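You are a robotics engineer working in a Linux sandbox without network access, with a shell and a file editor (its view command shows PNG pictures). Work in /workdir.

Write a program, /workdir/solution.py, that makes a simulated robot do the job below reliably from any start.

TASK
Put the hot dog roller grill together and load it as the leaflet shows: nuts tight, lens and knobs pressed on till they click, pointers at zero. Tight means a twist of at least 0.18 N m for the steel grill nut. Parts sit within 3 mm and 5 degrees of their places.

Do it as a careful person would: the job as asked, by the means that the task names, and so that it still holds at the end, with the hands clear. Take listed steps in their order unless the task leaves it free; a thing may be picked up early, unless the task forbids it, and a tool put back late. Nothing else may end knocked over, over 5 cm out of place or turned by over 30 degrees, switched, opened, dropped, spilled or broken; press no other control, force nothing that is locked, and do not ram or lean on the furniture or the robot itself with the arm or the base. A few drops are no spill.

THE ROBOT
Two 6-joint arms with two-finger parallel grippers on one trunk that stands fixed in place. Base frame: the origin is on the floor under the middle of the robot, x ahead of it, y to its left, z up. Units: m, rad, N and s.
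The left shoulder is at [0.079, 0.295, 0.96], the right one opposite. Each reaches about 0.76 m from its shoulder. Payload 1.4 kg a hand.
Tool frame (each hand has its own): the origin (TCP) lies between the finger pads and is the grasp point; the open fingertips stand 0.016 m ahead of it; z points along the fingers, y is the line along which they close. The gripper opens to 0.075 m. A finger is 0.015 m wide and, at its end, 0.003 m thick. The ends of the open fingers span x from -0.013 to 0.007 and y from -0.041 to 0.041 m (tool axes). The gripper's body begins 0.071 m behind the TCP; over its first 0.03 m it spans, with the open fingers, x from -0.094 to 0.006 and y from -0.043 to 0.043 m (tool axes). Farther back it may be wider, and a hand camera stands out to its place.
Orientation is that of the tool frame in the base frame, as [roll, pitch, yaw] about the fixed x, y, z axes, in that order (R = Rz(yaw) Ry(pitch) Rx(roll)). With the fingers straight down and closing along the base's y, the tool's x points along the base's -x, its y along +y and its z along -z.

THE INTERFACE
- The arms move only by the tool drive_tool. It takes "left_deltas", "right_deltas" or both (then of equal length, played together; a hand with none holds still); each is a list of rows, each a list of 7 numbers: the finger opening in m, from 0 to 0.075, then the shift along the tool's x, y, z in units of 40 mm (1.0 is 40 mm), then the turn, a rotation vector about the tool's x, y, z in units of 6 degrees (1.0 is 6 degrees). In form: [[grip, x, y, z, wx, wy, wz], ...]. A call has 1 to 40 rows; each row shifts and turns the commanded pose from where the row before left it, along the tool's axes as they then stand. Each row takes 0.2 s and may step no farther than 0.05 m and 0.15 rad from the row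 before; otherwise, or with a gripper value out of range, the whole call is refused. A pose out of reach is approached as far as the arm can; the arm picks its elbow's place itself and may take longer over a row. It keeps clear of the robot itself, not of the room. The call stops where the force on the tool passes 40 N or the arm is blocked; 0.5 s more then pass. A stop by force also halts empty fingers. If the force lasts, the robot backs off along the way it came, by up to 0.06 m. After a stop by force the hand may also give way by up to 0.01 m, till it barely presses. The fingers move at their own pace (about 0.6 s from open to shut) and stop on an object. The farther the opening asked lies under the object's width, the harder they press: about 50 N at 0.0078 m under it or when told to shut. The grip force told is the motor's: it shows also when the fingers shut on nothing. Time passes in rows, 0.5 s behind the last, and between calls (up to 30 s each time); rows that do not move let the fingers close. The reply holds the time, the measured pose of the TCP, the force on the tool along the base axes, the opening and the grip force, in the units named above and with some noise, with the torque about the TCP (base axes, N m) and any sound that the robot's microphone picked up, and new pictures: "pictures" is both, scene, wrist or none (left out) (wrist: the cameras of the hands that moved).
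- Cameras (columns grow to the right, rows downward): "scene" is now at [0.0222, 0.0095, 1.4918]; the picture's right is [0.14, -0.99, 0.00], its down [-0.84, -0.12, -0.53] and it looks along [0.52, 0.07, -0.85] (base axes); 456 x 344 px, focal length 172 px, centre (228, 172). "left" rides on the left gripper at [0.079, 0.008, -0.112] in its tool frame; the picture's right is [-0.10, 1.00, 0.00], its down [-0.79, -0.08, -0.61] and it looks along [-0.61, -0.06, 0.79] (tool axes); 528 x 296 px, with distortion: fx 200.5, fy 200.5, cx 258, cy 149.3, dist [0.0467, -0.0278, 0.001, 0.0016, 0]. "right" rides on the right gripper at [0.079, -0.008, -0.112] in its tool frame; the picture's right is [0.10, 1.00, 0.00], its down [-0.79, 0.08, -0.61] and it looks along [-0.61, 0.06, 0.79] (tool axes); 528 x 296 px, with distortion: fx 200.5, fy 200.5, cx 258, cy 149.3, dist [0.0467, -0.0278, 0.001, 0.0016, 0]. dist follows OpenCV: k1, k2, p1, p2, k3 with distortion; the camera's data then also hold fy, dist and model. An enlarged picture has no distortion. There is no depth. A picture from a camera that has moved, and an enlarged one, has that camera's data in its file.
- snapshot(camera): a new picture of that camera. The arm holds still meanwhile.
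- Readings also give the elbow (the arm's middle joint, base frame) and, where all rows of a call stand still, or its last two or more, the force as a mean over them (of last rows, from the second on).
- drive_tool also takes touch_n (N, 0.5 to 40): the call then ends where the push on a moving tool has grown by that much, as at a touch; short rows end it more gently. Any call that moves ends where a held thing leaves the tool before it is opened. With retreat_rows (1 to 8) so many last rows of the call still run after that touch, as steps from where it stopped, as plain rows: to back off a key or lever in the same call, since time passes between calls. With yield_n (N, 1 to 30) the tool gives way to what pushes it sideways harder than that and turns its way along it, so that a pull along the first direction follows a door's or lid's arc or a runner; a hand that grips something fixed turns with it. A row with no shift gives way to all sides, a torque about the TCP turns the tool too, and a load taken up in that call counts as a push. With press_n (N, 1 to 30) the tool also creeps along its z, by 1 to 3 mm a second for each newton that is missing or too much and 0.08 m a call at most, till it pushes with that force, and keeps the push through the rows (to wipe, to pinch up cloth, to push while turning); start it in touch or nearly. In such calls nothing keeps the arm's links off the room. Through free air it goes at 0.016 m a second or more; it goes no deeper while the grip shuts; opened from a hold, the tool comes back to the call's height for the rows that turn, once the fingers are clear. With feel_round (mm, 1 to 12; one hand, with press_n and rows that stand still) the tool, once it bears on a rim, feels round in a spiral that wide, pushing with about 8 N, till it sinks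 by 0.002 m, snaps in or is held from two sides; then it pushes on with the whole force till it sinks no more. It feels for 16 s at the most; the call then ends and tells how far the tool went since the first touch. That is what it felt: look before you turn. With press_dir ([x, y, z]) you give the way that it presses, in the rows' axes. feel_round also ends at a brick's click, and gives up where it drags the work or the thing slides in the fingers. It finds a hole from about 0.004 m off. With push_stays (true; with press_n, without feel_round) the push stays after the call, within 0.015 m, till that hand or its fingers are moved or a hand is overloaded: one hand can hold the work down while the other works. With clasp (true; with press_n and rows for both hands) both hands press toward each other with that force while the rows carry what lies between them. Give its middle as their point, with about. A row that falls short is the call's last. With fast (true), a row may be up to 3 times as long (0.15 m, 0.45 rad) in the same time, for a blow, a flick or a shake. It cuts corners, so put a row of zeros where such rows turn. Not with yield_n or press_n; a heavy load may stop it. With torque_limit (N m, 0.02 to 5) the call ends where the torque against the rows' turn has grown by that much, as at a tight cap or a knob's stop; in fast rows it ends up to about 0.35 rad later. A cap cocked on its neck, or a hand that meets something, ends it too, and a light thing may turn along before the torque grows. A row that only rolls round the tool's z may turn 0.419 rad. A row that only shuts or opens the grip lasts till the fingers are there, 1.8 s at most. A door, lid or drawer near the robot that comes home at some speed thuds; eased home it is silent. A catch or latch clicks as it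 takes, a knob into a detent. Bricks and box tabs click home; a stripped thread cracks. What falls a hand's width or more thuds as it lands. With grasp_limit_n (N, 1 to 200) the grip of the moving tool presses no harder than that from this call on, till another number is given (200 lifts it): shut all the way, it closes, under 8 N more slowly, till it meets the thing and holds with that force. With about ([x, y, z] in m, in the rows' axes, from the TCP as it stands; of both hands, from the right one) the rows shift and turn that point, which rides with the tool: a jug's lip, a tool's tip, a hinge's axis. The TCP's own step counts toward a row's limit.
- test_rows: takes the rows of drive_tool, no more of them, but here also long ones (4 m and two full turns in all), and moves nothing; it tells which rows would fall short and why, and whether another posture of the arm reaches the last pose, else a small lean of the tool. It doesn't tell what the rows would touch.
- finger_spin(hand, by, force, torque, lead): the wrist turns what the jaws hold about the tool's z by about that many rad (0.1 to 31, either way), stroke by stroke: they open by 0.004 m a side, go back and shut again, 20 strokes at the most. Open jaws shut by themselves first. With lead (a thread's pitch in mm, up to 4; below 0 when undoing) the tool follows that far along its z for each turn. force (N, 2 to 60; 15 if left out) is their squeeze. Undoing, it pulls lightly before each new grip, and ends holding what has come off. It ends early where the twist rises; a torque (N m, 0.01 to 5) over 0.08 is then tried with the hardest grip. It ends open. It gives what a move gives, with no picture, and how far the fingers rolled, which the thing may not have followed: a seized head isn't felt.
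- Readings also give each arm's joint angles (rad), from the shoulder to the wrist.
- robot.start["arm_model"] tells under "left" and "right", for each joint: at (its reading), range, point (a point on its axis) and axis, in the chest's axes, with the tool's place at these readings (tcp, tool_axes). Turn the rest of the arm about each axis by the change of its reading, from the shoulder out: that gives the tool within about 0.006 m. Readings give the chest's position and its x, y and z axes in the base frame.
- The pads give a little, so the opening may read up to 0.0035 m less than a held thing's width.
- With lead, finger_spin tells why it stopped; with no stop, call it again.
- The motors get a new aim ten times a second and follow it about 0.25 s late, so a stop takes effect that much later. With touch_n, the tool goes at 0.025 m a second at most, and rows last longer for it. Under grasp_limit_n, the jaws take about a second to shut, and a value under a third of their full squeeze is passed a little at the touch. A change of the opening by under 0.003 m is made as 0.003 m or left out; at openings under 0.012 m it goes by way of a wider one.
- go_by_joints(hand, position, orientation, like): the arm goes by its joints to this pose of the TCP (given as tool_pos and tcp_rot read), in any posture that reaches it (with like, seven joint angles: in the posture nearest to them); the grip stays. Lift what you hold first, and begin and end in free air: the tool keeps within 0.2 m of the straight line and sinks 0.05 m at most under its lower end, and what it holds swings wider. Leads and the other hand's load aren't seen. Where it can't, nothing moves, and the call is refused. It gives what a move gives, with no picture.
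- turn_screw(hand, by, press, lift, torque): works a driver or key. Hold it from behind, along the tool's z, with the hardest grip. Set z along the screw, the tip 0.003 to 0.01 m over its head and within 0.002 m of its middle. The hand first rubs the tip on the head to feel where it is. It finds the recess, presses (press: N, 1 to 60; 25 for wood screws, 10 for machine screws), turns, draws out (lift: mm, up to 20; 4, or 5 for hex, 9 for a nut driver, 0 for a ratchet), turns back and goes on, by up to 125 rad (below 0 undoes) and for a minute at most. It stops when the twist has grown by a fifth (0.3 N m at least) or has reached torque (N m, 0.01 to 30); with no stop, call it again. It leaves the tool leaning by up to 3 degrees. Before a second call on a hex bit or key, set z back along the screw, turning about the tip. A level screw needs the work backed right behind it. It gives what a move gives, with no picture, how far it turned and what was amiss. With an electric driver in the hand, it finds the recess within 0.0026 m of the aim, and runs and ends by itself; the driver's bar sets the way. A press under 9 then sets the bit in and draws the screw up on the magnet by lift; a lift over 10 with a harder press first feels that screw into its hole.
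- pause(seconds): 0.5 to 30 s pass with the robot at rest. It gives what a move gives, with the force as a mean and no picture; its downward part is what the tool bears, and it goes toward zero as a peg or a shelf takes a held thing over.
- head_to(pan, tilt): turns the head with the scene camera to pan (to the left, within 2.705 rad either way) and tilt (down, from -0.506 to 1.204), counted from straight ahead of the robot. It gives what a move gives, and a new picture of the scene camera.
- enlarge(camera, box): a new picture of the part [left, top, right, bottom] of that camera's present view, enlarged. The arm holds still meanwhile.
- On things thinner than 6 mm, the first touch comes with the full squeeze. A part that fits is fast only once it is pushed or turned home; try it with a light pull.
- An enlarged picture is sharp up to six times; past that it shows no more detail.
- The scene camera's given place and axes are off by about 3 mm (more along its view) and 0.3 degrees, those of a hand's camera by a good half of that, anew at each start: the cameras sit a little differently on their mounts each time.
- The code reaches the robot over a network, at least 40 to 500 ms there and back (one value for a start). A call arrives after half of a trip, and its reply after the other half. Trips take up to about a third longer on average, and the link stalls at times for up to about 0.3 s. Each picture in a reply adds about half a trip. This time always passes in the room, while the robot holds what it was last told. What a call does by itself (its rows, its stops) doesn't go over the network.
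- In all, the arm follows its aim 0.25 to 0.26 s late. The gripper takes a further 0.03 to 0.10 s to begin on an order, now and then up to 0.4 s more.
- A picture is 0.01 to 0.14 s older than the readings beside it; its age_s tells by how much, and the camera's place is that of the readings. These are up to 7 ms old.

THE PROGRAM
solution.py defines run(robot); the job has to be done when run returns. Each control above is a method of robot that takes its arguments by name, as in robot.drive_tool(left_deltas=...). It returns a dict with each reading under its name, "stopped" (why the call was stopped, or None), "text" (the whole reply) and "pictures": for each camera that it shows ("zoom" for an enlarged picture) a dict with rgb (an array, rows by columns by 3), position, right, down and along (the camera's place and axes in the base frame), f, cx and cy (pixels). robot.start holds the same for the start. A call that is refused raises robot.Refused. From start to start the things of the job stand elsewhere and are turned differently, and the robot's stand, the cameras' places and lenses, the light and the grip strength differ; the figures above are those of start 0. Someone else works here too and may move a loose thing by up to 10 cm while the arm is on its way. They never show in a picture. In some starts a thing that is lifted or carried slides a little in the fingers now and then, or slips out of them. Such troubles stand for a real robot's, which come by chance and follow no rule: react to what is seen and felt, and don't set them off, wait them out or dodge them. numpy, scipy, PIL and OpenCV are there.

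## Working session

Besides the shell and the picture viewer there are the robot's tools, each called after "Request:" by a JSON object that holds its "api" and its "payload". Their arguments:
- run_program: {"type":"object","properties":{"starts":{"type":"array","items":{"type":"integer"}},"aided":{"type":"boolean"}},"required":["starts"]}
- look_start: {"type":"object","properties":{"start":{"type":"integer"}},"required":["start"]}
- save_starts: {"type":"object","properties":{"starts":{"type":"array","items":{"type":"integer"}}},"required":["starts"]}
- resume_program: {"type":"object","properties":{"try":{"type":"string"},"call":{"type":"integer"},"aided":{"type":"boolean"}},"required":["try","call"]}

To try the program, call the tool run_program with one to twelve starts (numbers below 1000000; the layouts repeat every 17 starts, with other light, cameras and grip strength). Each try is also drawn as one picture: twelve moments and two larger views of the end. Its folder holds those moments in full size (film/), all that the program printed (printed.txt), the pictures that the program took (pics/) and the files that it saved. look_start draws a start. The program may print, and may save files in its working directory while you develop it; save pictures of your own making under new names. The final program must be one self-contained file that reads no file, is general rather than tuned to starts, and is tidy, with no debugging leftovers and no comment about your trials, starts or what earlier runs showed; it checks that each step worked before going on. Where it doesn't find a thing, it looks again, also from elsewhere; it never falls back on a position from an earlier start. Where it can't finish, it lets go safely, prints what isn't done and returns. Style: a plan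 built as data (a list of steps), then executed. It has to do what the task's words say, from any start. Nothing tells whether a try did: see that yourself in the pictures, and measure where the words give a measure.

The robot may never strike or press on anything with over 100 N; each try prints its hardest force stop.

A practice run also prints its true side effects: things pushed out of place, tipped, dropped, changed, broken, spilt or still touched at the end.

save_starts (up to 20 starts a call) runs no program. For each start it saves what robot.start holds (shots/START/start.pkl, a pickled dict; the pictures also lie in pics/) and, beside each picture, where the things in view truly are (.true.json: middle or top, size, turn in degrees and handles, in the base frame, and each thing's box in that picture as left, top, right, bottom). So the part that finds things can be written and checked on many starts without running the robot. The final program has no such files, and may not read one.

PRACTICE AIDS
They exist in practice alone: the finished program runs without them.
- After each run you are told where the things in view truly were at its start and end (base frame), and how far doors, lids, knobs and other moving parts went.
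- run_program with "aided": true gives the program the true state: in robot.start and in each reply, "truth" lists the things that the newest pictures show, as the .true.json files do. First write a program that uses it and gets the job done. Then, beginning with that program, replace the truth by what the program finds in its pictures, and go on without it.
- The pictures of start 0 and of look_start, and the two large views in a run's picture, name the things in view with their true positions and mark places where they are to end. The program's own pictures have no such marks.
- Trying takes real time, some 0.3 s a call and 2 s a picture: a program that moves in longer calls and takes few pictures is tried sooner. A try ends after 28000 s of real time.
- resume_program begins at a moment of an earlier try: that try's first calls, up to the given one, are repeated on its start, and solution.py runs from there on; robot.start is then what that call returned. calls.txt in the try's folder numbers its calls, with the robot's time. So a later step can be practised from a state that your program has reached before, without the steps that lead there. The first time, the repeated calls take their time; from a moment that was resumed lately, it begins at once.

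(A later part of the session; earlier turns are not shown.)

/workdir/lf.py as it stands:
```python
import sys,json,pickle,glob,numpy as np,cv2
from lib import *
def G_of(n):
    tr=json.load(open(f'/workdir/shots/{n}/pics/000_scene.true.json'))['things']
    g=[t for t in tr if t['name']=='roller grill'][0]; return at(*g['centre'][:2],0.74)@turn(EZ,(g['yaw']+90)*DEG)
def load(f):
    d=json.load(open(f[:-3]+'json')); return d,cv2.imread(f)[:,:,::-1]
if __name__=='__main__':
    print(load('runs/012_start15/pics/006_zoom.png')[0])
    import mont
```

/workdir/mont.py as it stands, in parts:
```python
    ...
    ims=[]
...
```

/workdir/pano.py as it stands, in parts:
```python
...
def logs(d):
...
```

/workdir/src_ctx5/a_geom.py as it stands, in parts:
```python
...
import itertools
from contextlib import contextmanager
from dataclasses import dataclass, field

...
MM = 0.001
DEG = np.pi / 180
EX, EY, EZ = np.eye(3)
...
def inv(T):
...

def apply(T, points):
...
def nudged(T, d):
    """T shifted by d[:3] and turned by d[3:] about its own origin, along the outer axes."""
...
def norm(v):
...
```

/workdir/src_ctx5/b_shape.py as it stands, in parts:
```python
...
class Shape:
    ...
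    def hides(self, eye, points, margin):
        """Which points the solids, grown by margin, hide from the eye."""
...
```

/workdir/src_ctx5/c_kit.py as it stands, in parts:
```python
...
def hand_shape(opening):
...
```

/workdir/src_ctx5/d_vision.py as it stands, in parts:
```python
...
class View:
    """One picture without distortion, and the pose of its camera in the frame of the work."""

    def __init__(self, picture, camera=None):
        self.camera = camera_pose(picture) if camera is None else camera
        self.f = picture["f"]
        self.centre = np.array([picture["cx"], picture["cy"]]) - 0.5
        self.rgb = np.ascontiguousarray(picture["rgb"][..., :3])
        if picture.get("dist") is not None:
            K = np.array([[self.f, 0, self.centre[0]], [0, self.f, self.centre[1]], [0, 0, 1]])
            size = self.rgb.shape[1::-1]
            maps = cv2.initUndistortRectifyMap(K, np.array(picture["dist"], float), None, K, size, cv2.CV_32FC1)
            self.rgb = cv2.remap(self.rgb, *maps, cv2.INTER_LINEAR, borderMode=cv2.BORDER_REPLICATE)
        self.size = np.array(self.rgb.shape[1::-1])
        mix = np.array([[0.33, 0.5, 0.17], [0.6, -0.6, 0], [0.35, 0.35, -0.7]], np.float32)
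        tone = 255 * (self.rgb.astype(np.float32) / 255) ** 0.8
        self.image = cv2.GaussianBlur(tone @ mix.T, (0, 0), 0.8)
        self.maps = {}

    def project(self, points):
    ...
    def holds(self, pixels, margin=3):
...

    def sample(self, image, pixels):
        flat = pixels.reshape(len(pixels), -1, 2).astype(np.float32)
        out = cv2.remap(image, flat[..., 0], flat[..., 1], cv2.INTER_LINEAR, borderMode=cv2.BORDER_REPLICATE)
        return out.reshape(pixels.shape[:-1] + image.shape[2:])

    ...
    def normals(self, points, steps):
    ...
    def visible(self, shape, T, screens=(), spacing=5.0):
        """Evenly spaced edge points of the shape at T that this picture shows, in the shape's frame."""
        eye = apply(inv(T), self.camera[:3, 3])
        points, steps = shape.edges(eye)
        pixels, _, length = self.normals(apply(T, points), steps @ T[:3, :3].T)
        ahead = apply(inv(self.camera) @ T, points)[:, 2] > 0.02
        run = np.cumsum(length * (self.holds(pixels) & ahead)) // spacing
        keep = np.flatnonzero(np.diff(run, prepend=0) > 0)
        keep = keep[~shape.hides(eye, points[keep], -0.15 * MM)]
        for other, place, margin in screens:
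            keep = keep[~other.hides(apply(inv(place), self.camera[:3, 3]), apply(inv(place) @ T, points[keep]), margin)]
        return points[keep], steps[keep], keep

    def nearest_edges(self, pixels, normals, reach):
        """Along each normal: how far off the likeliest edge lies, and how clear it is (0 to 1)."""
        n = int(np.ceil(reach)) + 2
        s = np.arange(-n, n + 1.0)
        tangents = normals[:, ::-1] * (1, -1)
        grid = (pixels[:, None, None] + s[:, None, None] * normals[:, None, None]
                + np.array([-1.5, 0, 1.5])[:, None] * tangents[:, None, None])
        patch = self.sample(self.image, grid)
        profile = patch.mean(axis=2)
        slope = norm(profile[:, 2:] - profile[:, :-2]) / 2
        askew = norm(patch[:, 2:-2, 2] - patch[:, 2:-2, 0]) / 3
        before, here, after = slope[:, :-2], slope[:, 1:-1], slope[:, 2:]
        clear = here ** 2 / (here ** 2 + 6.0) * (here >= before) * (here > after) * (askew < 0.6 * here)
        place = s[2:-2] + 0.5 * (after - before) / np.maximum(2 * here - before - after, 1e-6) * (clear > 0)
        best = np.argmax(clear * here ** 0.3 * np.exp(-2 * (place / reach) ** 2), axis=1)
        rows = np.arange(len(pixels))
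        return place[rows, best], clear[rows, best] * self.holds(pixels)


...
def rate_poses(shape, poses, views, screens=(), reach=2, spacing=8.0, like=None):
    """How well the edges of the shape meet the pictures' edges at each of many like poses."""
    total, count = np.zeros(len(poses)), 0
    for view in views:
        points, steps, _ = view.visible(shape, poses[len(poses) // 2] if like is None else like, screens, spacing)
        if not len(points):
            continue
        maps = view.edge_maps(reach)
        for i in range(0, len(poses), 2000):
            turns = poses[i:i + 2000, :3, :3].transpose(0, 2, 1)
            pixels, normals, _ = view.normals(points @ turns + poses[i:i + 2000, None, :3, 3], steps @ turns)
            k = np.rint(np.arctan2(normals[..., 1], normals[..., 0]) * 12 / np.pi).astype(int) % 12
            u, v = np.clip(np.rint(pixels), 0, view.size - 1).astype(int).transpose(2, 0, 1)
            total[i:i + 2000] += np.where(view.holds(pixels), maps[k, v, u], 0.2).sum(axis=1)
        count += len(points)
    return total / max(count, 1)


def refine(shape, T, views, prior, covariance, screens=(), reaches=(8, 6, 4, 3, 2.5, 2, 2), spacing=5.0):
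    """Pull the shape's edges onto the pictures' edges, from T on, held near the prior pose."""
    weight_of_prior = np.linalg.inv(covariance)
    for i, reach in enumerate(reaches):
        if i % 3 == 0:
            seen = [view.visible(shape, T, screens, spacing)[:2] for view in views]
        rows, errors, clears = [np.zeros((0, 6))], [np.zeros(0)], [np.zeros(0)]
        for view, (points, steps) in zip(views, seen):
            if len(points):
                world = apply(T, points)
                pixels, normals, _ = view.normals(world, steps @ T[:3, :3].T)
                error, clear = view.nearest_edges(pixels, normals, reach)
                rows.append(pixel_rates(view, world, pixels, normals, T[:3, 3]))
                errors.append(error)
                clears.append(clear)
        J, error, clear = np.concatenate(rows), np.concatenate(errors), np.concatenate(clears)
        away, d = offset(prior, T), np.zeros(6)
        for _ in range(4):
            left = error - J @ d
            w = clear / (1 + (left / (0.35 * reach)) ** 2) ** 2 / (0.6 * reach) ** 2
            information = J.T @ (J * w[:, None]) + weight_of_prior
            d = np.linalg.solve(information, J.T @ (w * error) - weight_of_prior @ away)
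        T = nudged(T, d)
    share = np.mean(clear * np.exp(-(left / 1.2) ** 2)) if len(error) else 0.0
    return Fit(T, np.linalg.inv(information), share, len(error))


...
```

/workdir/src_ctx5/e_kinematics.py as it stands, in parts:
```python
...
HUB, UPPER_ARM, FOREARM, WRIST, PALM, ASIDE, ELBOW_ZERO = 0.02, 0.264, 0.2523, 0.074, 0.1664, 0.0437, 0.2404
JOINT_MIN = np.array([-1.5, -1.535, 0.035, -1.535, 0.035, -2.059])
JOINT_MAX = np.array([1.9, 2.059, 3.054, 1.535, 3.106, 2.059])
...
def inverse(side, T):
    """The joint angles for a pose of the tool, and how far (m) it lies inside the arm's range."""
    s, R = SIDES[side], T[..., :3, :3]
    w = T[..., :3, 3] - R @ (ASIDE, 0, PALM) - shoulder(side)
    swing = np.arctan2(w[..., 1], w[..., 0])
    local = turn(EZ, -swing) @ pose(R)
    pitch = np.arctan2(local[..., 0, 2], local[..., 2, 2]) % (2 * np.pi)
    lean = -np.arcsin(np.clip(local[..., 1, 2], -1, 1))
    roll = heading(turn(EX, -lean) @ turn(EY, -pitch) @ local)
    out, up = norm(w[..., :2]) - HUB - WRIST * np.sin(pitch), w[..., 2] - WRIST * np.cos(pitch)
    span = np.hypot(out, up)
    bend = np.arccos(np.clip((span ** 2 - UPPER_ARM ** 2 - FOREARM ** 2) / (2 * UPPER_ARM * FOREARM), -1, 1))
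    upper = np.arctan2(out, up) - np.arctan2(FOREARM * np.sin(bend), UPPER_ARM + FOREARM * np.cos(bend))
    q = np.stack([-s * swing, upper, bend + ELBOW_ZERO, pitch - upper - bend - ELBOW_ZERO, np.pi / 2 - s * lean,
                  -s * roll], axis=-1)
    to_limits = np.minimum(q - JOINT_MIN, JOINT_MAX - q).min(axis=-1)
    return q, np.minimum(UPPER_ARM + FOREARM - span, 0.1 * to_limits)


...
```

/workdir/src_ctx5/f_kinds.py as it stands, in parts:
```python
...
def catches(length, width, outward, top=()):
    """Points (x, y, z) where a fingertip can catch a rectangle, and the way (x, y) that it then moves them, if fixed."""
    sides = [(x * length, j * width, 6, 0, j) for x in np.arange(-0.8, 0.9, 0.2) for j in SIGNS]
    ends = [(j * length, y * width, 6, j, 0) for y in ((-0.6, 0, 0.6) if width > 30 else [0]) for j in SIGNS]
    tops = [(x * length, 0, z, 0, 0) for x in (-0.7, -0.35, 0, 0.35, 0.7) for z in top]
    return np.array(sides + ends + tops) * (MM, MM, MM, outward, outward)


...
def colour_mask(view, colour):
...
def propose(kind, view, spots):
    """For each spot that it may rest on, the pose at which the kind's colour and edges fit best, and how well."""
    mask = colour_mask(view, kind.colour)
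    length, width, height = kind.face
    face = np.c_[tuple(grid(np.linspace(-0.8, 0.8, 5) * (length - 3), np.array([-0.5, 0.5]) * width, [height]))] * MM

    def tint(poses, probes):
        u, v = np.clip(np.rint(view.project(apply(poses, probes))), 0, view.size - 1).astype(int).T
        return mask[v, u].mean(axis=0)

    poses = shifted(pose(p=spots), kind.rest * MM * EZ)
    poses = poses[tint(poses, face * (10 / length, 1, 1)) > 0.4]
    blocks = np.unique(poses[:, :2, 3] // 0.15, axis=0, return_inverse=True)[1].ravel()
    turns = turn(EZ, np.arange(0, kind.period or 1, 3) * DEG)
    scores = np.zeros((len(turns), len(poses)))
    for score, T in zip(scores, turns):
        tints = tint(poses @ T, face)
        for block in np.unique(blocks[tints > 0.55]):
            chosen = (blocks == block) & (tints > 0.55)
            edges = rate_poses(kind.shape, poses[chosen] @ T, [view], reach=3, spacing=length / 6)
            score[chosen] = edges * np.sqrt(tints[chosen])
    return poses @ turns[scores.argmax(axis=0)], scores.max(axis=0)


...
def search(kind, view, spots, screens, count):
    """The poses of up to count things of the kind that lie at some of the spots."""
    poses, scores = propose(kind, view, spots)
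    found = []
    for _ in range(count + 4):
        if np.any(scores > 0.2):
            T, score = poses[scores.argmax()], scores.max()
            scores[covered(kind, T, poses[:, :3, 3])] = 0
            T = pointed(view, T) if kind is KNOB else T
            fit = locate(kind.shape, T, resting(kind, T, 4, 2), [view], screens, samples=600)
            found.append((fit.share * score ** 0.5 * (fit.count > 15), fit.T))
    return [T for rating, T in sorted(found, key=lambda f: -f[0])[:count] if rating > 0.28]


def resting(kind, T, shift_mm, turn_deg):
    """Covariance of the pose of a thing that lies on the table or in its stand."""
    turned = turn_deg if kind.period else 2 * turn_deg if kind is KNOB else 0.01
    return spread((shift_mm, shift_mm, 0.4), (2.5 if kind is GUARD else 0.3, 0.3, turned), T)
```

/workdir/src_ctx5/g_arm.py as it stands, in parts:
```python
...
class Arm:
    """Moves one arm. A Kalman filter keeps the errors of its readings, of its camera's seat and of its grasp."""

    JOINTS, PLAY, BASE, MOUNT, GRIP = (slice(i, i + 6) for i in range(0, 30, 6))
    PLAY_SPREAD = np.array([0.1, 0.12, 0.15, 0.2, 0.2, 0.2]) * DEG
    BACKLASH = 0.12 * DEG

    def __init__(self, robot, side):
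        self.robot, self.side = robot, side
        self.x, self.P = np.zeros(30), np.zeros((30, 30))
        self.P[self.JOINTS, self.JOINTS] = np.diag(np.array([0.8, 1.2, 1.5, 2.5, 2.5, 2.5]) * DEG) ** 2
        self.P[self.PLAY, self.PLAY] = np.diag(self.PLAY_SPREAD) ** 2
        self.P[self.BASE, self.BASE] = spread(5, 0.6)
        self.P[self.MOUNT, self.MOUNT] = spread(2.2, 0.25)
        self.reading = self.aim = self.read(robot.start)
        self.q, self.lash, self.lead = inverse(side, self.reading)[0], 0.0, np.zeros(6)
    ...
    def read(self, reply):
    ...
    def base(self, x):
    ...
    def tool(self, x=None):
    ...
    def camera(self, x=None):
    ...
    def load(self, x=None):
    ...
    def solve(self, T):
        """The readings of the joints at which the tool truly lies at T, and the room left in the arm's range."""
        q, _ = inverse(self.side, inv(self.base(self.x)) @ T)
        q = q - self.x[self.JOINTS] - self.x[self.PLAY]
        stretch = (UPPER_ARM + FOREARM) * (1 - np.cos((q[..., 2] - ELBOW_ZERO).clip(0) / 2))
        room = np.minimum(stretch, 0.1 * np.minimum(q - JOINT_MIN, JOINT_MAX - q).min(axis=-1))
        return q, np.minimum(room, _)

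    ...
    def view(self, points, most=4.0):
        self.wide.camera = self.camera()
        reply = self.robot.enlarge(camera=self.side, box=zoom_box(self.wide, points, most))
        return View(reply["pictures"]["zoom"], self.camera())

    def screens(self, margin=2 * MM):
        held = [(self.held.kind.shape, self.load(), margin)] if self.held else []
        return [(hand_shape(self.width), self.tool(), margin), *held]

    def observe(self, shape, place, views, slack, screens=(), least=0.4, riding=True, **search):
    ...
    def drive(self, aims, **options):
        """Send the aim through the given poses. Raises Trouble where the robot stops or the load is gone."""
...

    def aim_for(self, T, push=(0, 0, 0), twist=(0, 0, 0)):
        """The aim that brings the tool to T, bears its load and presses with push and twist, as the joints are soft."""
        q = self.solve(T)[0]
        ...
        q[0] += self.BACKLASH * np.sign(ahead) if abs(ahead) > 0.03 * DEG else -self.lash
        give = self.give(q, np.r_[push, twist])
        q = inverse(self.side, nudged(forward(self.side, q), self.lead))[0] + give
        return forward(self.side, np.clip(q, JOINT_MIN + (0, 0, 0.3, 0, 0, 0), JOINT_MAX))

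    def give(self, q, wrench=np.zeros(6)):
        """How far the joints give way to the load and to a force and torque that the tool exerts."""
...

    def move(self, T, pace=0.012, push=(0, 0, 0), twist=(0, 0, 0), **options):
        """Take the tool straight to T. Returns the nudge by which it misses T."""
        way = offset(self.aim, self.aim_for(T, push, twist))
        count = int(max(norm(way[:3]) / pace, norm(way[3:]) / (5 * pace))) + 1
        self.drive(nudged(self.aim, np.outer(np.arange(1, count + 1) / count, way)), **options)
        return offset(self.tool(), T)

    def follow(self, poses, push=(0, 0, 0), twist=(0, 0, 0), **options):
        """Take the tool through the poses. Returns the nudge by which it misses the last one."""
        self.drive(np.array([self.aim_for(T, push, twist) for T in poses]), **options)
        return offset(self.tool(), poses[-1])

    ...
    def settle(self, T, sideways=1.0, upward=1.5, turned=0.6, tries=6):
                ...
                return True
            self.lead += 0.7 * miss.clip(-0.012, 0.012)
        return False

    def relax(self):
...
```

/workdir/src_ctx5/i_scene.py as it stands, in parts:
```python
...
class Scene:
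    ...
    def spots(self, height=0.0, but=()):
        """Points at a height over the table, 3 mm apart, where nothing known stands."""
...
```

```bash
cd /workdir && cat runs/016_start11/printed.txt runs/016_start7/printed.txt | cut -c1-170 | head -40; grep -n HEARD runs/016_start*/trace.txt | head; grep -B14 -A4 -m1 HEARD runs/016_start11/trace.txt | cut -c1-170
```

```text
11 [1, 4, 2, 5, 2, 2, 1, 1]
solution.py:190: RuntimeWarning: divide by zero encountered in scalar divide
  k = min(radius / norm(out), 1.0)
lens h [8.3 1.6 0.1 -0.1 -0.3 -0.8 -2.0 -2.6 -4.3 -5.2 -5.9 -8.3 -9.1]
Traceback (most recent call last):
  File "solution.py", line 1622, in run
    press_test(job,LENS,H(job,SHAFT_X,0,DECK_Z))
    ~~~~~~~~~~^^^^^^^^^^^^^^^^^^^^^^^^^^^^^^^^^^
  File "solution.py", line 1613, in press_test
    say(kind.name,'h',F(hs)); snap(job,arm,'press',padded(arm.load()[:3,3],0.03)); job.release(arm); thing.placed=True; job.see_thing(arm,thing); say(show(job,thing.T))
                                                                                   ~~~~~~~~~~~^^^^^
  File "solution.py", line 1465, in release
    arm.relax()
    ~~~~~~~~~^^
  File "solution.py", line 1029, in relax
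    self.drive(nudged(self.aim, np.outer((0.3, 0.6, 1), offset(self.aim, self.reading))))
    ~~~~~~~~~~^^^^^^^^^^^^^^^^^^^^^^^^^^^^^^^^^^^^^^^^^^^^^^^^^^^^^^^^^^^^^^^^^^^^^^^^^^^
  File "solution.py", line 965, in drive
    self.note(self.robot.drive_tool(**{self.side + "_deltas": rows[i:i + 40].tolist()}, **options))
              ~~~~~~~~~~~~~~~~~~~~~^^^^^^^^^^^^^^^^^^^^^^^^^^^^^^^^^^^^^^^^^^^^^^^^^^^^^^^^^^^^^^^
  File "solution.py", line 1487, in call
    r=getattr(s.r,name)(**k); s.n+=1; s.dump(name,k,r); s.t=r.get('t',s.t)
Refused: row 3 steps farther than a row can; nothing moved
7 [1, 4, 2, 5, 2, 2, 1, 1]
solution.py:190: RuntimeWarning: divide by zero encountered in scalar divide
  k = min(radius / norm(out), 1.0)
lens h [8.8 5.3 1.2 1.3 0.9 0.4 -0.1 -1.0 -1.4 -2.5 -3.5 -4.9 -6.0]
[-85.5 -0.4 39.0] yaw -19.7
knob h [11.1 6.3 1.5 1.3 1.0 1.0 -0.2 -0.6 -1.7 -2.2 -3.7 -4.9 -6.2]
[-87.9 60.4 38.9] yaw -0.4
knob h [12.2 3.1 1.9 1.9 1.3 1.1 0.2 -0.6 -1.3 -2.8 -3.6 -5.5 -6.4]
```

```bash
cd /workdir && python3 - <<'E'
from pano import *
for d in ('016_start7','016_start11'):
  for n,name,k,r in logs('runs/'+d):
    if r.get('heard'): print(d,n,r['heard'])
E
sed -n '/^#38 /,/^#55 /p' runs/016_start7/trace.txt | cut -c1-150; python3 mont.py v/a.png 3 1.0 runs/016_start7/z_00*press.jpg runs/016_start7/z_0*end.jpg runs/016_start11/z_0048_press.jpg
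```

```text
016_start7 53 snap
016_start7 79 snap
016_start7 124 snap
016_start11 43 snap
#38   mv l way [0 -0 -4] miss [-0.6 0.1 -1.8 0.2 0.3 -0.2] lead [-1 -0 2] F [2.2 -0.6 -0.5] M [0.04 -0.01 -0.01] w 19.5 push [0.0 0.0 0.0]
#39   mv l way [-1 0 -5] miss [-0.5 -0.1 -1.5 0.3 0.4 -0.3] lead [-1 -0 2] F [-1.7 1.7 -0.2] M [-0.02 -0.01 0.02] w 19.5 push [-0.0 -0.0 -1.0]
#40   mv l way [-1 -0 -5] miss [-0.3 -0.2 -0.9 0.3 0.4 -0.3] lead [-1 -0 2] F [0.2 -0.5 1.6] M [-0.01 -0.03 -0.01] w 19.5 push [-0.0 -0.0 -2.0]
#41   mv l way [-0 -0 -1] miss [-0.6 0.0 -1.3 0.3 0.4 -0.3] lead [-1 -0 2] F [0.1 -0.9 1.2] M [0.02 -0.01 0.01] w 19.5 push [-0.0 -0.0 -3.0]
#42   mv l way [-1 0 -1] miss [-0.0 -0.2 -0.9 0.3 0.3 -0.2] lead [-1 -0 2] F [0.1 0.4 4.3] M [0.03 0.01 -0.01] w 19.5 push [-0.0 -0.0 -5.0]
#43   mv l way [-0 -0 -1] miss [0.0 -0.6 -0.4 0.1 0.3 -0.3] lead [-1 -0 2] F [0.2 -1.4 6.7] M [0.01 -0.01 0.02] w 19.5 push [-0.0 -0.0 -7.0]
#44   mv l way [0 -1 -0] miss [0.0 -0.7 0.1 0.1 0.3 -0.3] lead [-1 -0 2] F [0.1 0.1 8.5] M [0.01 -0.02 -0.03] w 19.5 push [-0.0 -0.0 -10.0]
#45   mv l way [0 -1 0] miss [0.5 -0.6 1.0 0.2 0.2 -0.3] lead [-1 -0 2] F [-1.4 0.7 11.8] M [0.04 -0.04 0.00] w 19.5 push [-0.0 -0.0 -13.0]
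#46   mv l way [0 -1 1] miss [0.4 -1.3 1.4 -0.3 -0.1 -0.3] lead [-1 -0 2] F [-2.6 0.3 14.0] M [0.02 -0.01 -0.01] w 19.5 push [-0.0 -0.0 -16.0]
#47   mv l way [0 -1 1] miss [0.3 -1.0 2.5 -0.2 0.1 -0.3] lead [-1 -0 2] F [0.9 0.3 17.0] M [0.02 0.06 0.00] w 19.5 push [-0.0 -0.0 -19.0]
#48   mv l way [0 -1 2] miss [0.8 -1.3 3.5 -0.2 0.1 -0.3] lead [-1 -0 2] F [1.1 -0.6 20.3] M [0.04 0.03 -0.05] w 19.5 push [-0.0 -0.0 -22.0]
#49   mv l way [1 -1 3] miss [2.2 -2.3 4.9 -0.5 -0.3 -0.2] lead [-1 -0 2] F [0.6 -0.7 22.3] M [-0.05 0.00 -0.01] w 19.5 push [-0.0 -0.0 -25.0]
#50   mv l way [2 -2 5] miss [2.9 -3.0 6.0 -0.7 -0.5 -0.3] lead [-1 -0 2] F [-0.8 -0.5 25.6] M [-0.04 0.02 -0.02] w 19.5 push [-0.0 -0.0 -28.0]
#50 == lens h [8.8 5.3 1.2 1.3 0.9 0.4 -0.1 -1.0 -1.4 -2.5 -3.5 -4.9 -6.0]
#53 TEXT heard: snap
#53  jaws l 26.0 -> 25.8 f 1 moved [0.0 0.4 -0.4 0.1 -0.0 0.0] F [-0.6 -0.6 2.9]
#54   mv l way [-0 -0 35] miss [1.5 -0.7 4.8 -0.2 -0.5 0.1] lead [0 0 0] F [-1.7 1.9 0.5] M [-0.01 0.04 0.02] w 25.5
#55 SEE l lens ok share 0.53 n 41 off [7.3 -5.2 2.5 -0.3 -0.4 0.0] sd [0.88 0.40 0.95 0.36 0.36 0.21] tool [-1.8 1.2 -2.4 0.3 0.4 -0.0] 0.2s
```

View /workdir/v/a.png

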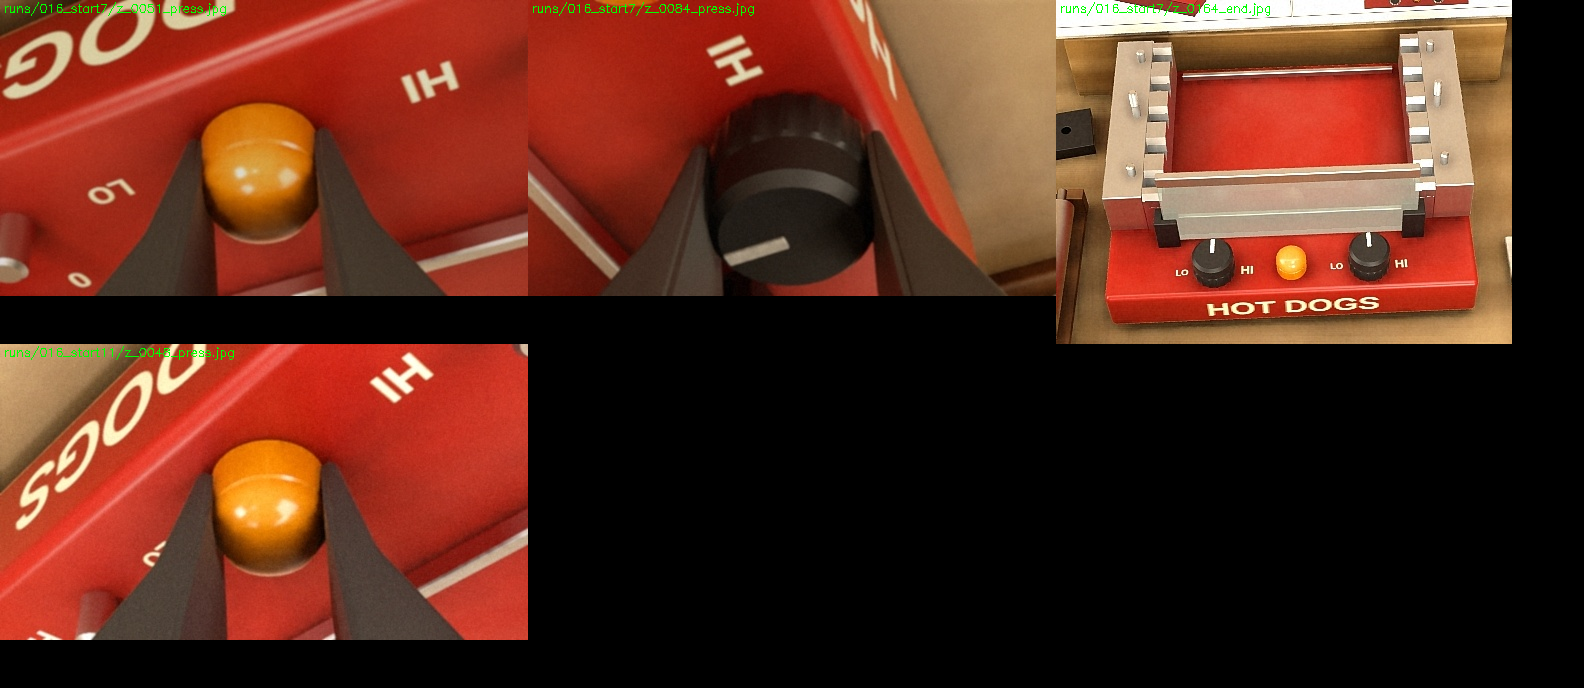

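```bash
cd /workdir && cat > /tmp/ed.py <<'E'
import re
def sub(f,a,b,n=1):
    p='/workdir/src/'+f; s=open(p).read(); assert s.count(a)>=1,(f,a[:60]); assert n==0 or s.count(a)==n,(f,a[:60],s.count(a)); open(p,'w').write(s.replace(a,b))
E
python3 - <<'E'
import sys; sys.path.insert(0,'/tmp')
from ed import sub
sub('a_geom.py','from contextlib import contextmanager\n','from contextlib import contextmanager, suppress\n')
# views know what of the robot hides things in them
sub('d_vision.py','''        self.maps = {}
''','''        self.maps, self.screens = {}, []
''')
sub('d_vision.py','''    """One picture without distortion, and the pose of its camera in the frame of the work."""
''','''    """One picture without distortion, and the pose of its camera in the frame of the work.

    Screens are (shape, pose, margin) of whatever may hide things.
    """
''')
sub('d_vision.py','''    def sample(self, image, pixels):''','''    def hidden(self, points, screens=()):
        """Which points lie behind the given screens or the view's own."""
        hidden = np.zeros(len(points), bool)
        for shape, T, margin in [*screens, *self.screens]:
            hidden[~hidden] = shape.hides(apply(inv(T), self.camera[:3, 3]), apply(inv(T), points[~hidden]), margin)
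        return hidden

    def sample(self, image, pixels):''')
sub('d_vision.py','''        for other, place, margin in screens:
            keep = keep[~other.hides(apply(inv(place), self.camera[:3, 3]), apply(inv(place) @ T, points[keep]), margin)]
        return points[keep], steps[keep], keep
''','''        keep = keep[~self.hidden(apply(T, points[keep]), screens)]
        return points[keep], steps[keep]
''')
sub('d_vision.py','points, steps, _ = view.visible(','points, steps = view.visible(')
sub('d_vision.py','screens, spacing)[:2] for view','screens, spacing) for view')
sub('d_vision.py','''        grid = (pixels[:, None, None] + s[:, None, None] * normals[:, None, None]
                + np.array([-1.5, 0, 1.5])[:, None] * tangents[:, None, None])
        patch = self.sample(self.image, grid)
''','''        patch = self.sample(self.image, pixels[:, None, None] + s[:, None, None] * normals[:, None, None]
                            + np.array([-1.5, 0, 1.5])[:, None] * tangents[:, None, None])
''')
# kinematics: the elbow keeps a least bend
sub('e_kinematics.py','''(2 * UPPER_ARM * FOREARM), -1, 1))
''','''(2 * UPPER_ARM * FOREARM), -1, 1))
    bend = np.maximum(bend, LEAST_BEND)
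''')
sub('e_kinematics.py','''JOINT_MIN =''','''LEAST_BEND = 0.11
JOINT_MIN =''')
sub('g_arm.py','np.clip(q, JOINT_MIN + (0, 0, 0.3, 0, 0, 0), JOINT_MAX)','np.clip(q, JOINT_MIN, JOINT_MAX)')
sub('g_arm.py','''        q, _ = inverse(self.side, inv(self.base(self.x)) @ T)''','''        q, true_room = inverse(self.side, inv(self.base(self.x)) @ T)''')
sub('g_arm.py','np.minimum(room, _)','np.minimum(room, true_room)')
sub('g_arm.py','''            self.lead += 0.7 * miss.clip(-0.012, 0.012)
        return False
''','''            self.correct(miss)
        return False

    def correct(self, miss, gain=0.7):
        """Let the aim lead by more, where the tool falls short of its goal."""
        self.lead = (self.lead + gain * miss.clip(-0.012, 0.012)).clip(-self.MOST_LEAD, self.MOST_LEAD)
''')
sub('g_arm.py','''    BACKLASH = 0.12 * DEG
''','''    BACKLASH = 0.12 * DEG
    MOST_LEAD = np.repeat((0.015, 2 * DEG), 3)
''')
sub('g_arm.py','''    def follow(self, poses, push=(0, 0, 0), twist=(0, 0, 0), **options):
        """Take the tool through the poses. Returns the nudge by which it misses the last one."""
        self.drive(np.array([self.aim_for(T, push, twist) for T in poses]), **options)
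''','''    def follow(self, opening, poses, push=(0, 0, 0), **options):
        """Set the fingers, then take the tool through the poses. Returns the nudge by which it misses the last."""
        self.opening = opening
        self.drive([self.aim, *[self.aim_for(T, push) for T in poses]], **options)
''')
sub('g_arm.py','''    def aim_for(self, T, push=(0, 0, 0), twist=(0, 0, 0)):
        """The aim that brings the tool to T, bears its load and presses with push and twist, as the joints are soft."""''','''    def aim_for(self, T, push=(0, 0, 0)):
        """The aim that brings the tool to T, bears its load and presses with push, as the joints are soft."""''')
sub('g_arm.py','give = self.give(q, np.r_[push, twist])','give = self.give(q, np.r_[push, 0, 0, 0])')
sub('g_arm.py','''    def move(self, T, pace=0.012, push=(0, 0, 0), twist=(0, 0, 0), **options):''','''    def move(self, T, pace=0.012, push=(0, 0, 0)):''')
sub('g_arm.py','''self.aim_for(T, push, twist))
        count = int(max(norm(way[:3]) / pace, norm(way[3:]) / (5 * pace))) + 1
        self.drive(nudged(self.aim, np.outer(np.arange(1, count + 1) / count, way)), **options)''','''self.aim_for(T, push))
        count = int(max(norm(way[:3]) / pace, norm(way[3:]) / (5 * pace))) + 1
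        self.drive(nudged(self.aim, np.outer(np.arange(1, count + 1) / count, way)))''')
sub('g_arm.py','''        return View(reply["pictures"]["zoom"], self.camera())

    def screens(self, margin=2 * MM):
        held = [(self.held.kind.shape, self.load(), margin)] if self.held else []
        return [(hand_shape(self.width), self.tool(), margin), *held]
''','''        return View(reply["pictures"]["zoom"], self.camera())

    def twist_about(self, point):
        """The torque on the tool about the upright through a point."""
        return (self.moment + np.cross(self.tool()[:3, 3] - point, self.force))[2]
''')
# kinds
sub('f_kinds.py','for x in (-0.7, -0.35, 0, 0.35, 0.7) for z in top]','for x in (-0.72, 0.72) for z in top]')
sub('f_kinds.py','''    mask = colour_mask(view, kind.colour)
    length, width, height = kind.face
''','''    mask = colour_mask(view, kind.colour)
    length, width, height = kind.face
    behind = view.project(spots[view.hidden(spots + (kind.rest + height) * MM * EZ)] + (kind.rest + height) * MM * EZ)
    for pixel in behind[view.holds(behind)].astype(int).tolist():
        cv2.circle(mask, pixel, 2, 0.45, -1)
''')
sub('f_kinds.py','''            found.append((fit.share * score ** 0.5 * (fit.count > 15), fit.T))
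    return [T for rating, T in sorted(found, key=lambda f: -f[0])[:count] if rating > 0.28]
''','''            found.append((fit.share * score ** 0.5 * (fit.count > 15), fit.T))
    if kind.stand:
        found = [(rating + 0.3 * sum(r * in_row(T, other) for r, other in found if other is not T) * (rating > 0.18), T)
                 for rating, T in found]
    return [T for rating, T in sorted(found, key=lambda f: -f[0])[:count] if rating > 0.28]


def in_row(T, other):
    """Whether two long things lie side by side, as in one stand."""
    between = inv(T) @ other
    return abs(between[0, 3]) < 0.018 and abs(between[1, 3]) < 0.215 and abs(between[1, 0]) < 0.09
''')
E
cat pano.py; cat mklib.sh
```

```text
from lf import *
def logs(d):
    f=open(d+'/log.pkl','rb'); L=[]
    try:
        while True: L.append(pickle.load(f))
    except EOFError: return L
def pano(d,first):
    st=pickle.load(open(sorted(glob.glob(d+'/state_*pan.pkl'))[0],'rb')); V=[]
    for f in sorted(glob.glob(d+'/pics/*_zoom.png'))[first:first+8]:
        p,im=load(f); p['rgb']=im; V.append(View(p,camera_pose(p)@st['fix']))
    return st,stitch(V,st['leaflet'],(-.42,.24),(-.6,.6))
if __name__=='__main__':
    ims=[]
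    for d in sys.argv[1:]:
        st,v=pano('runs/'+d,3); im=v.rgb[:,:,::-1].copy(); K={k.name:k for k in KINDS}
        for n,T,*_ in st['things']:
            for u,w in v.project(apply(T,K[n].shape.surface())): cv2.circle(im,(int(u),int(w)),1,(0,255,0),-1)
        ims.append(im)
    cv2.imwrite('v/a.png',np.vstack(ims))
cat src/[a-y]_*.py > lib.py
```

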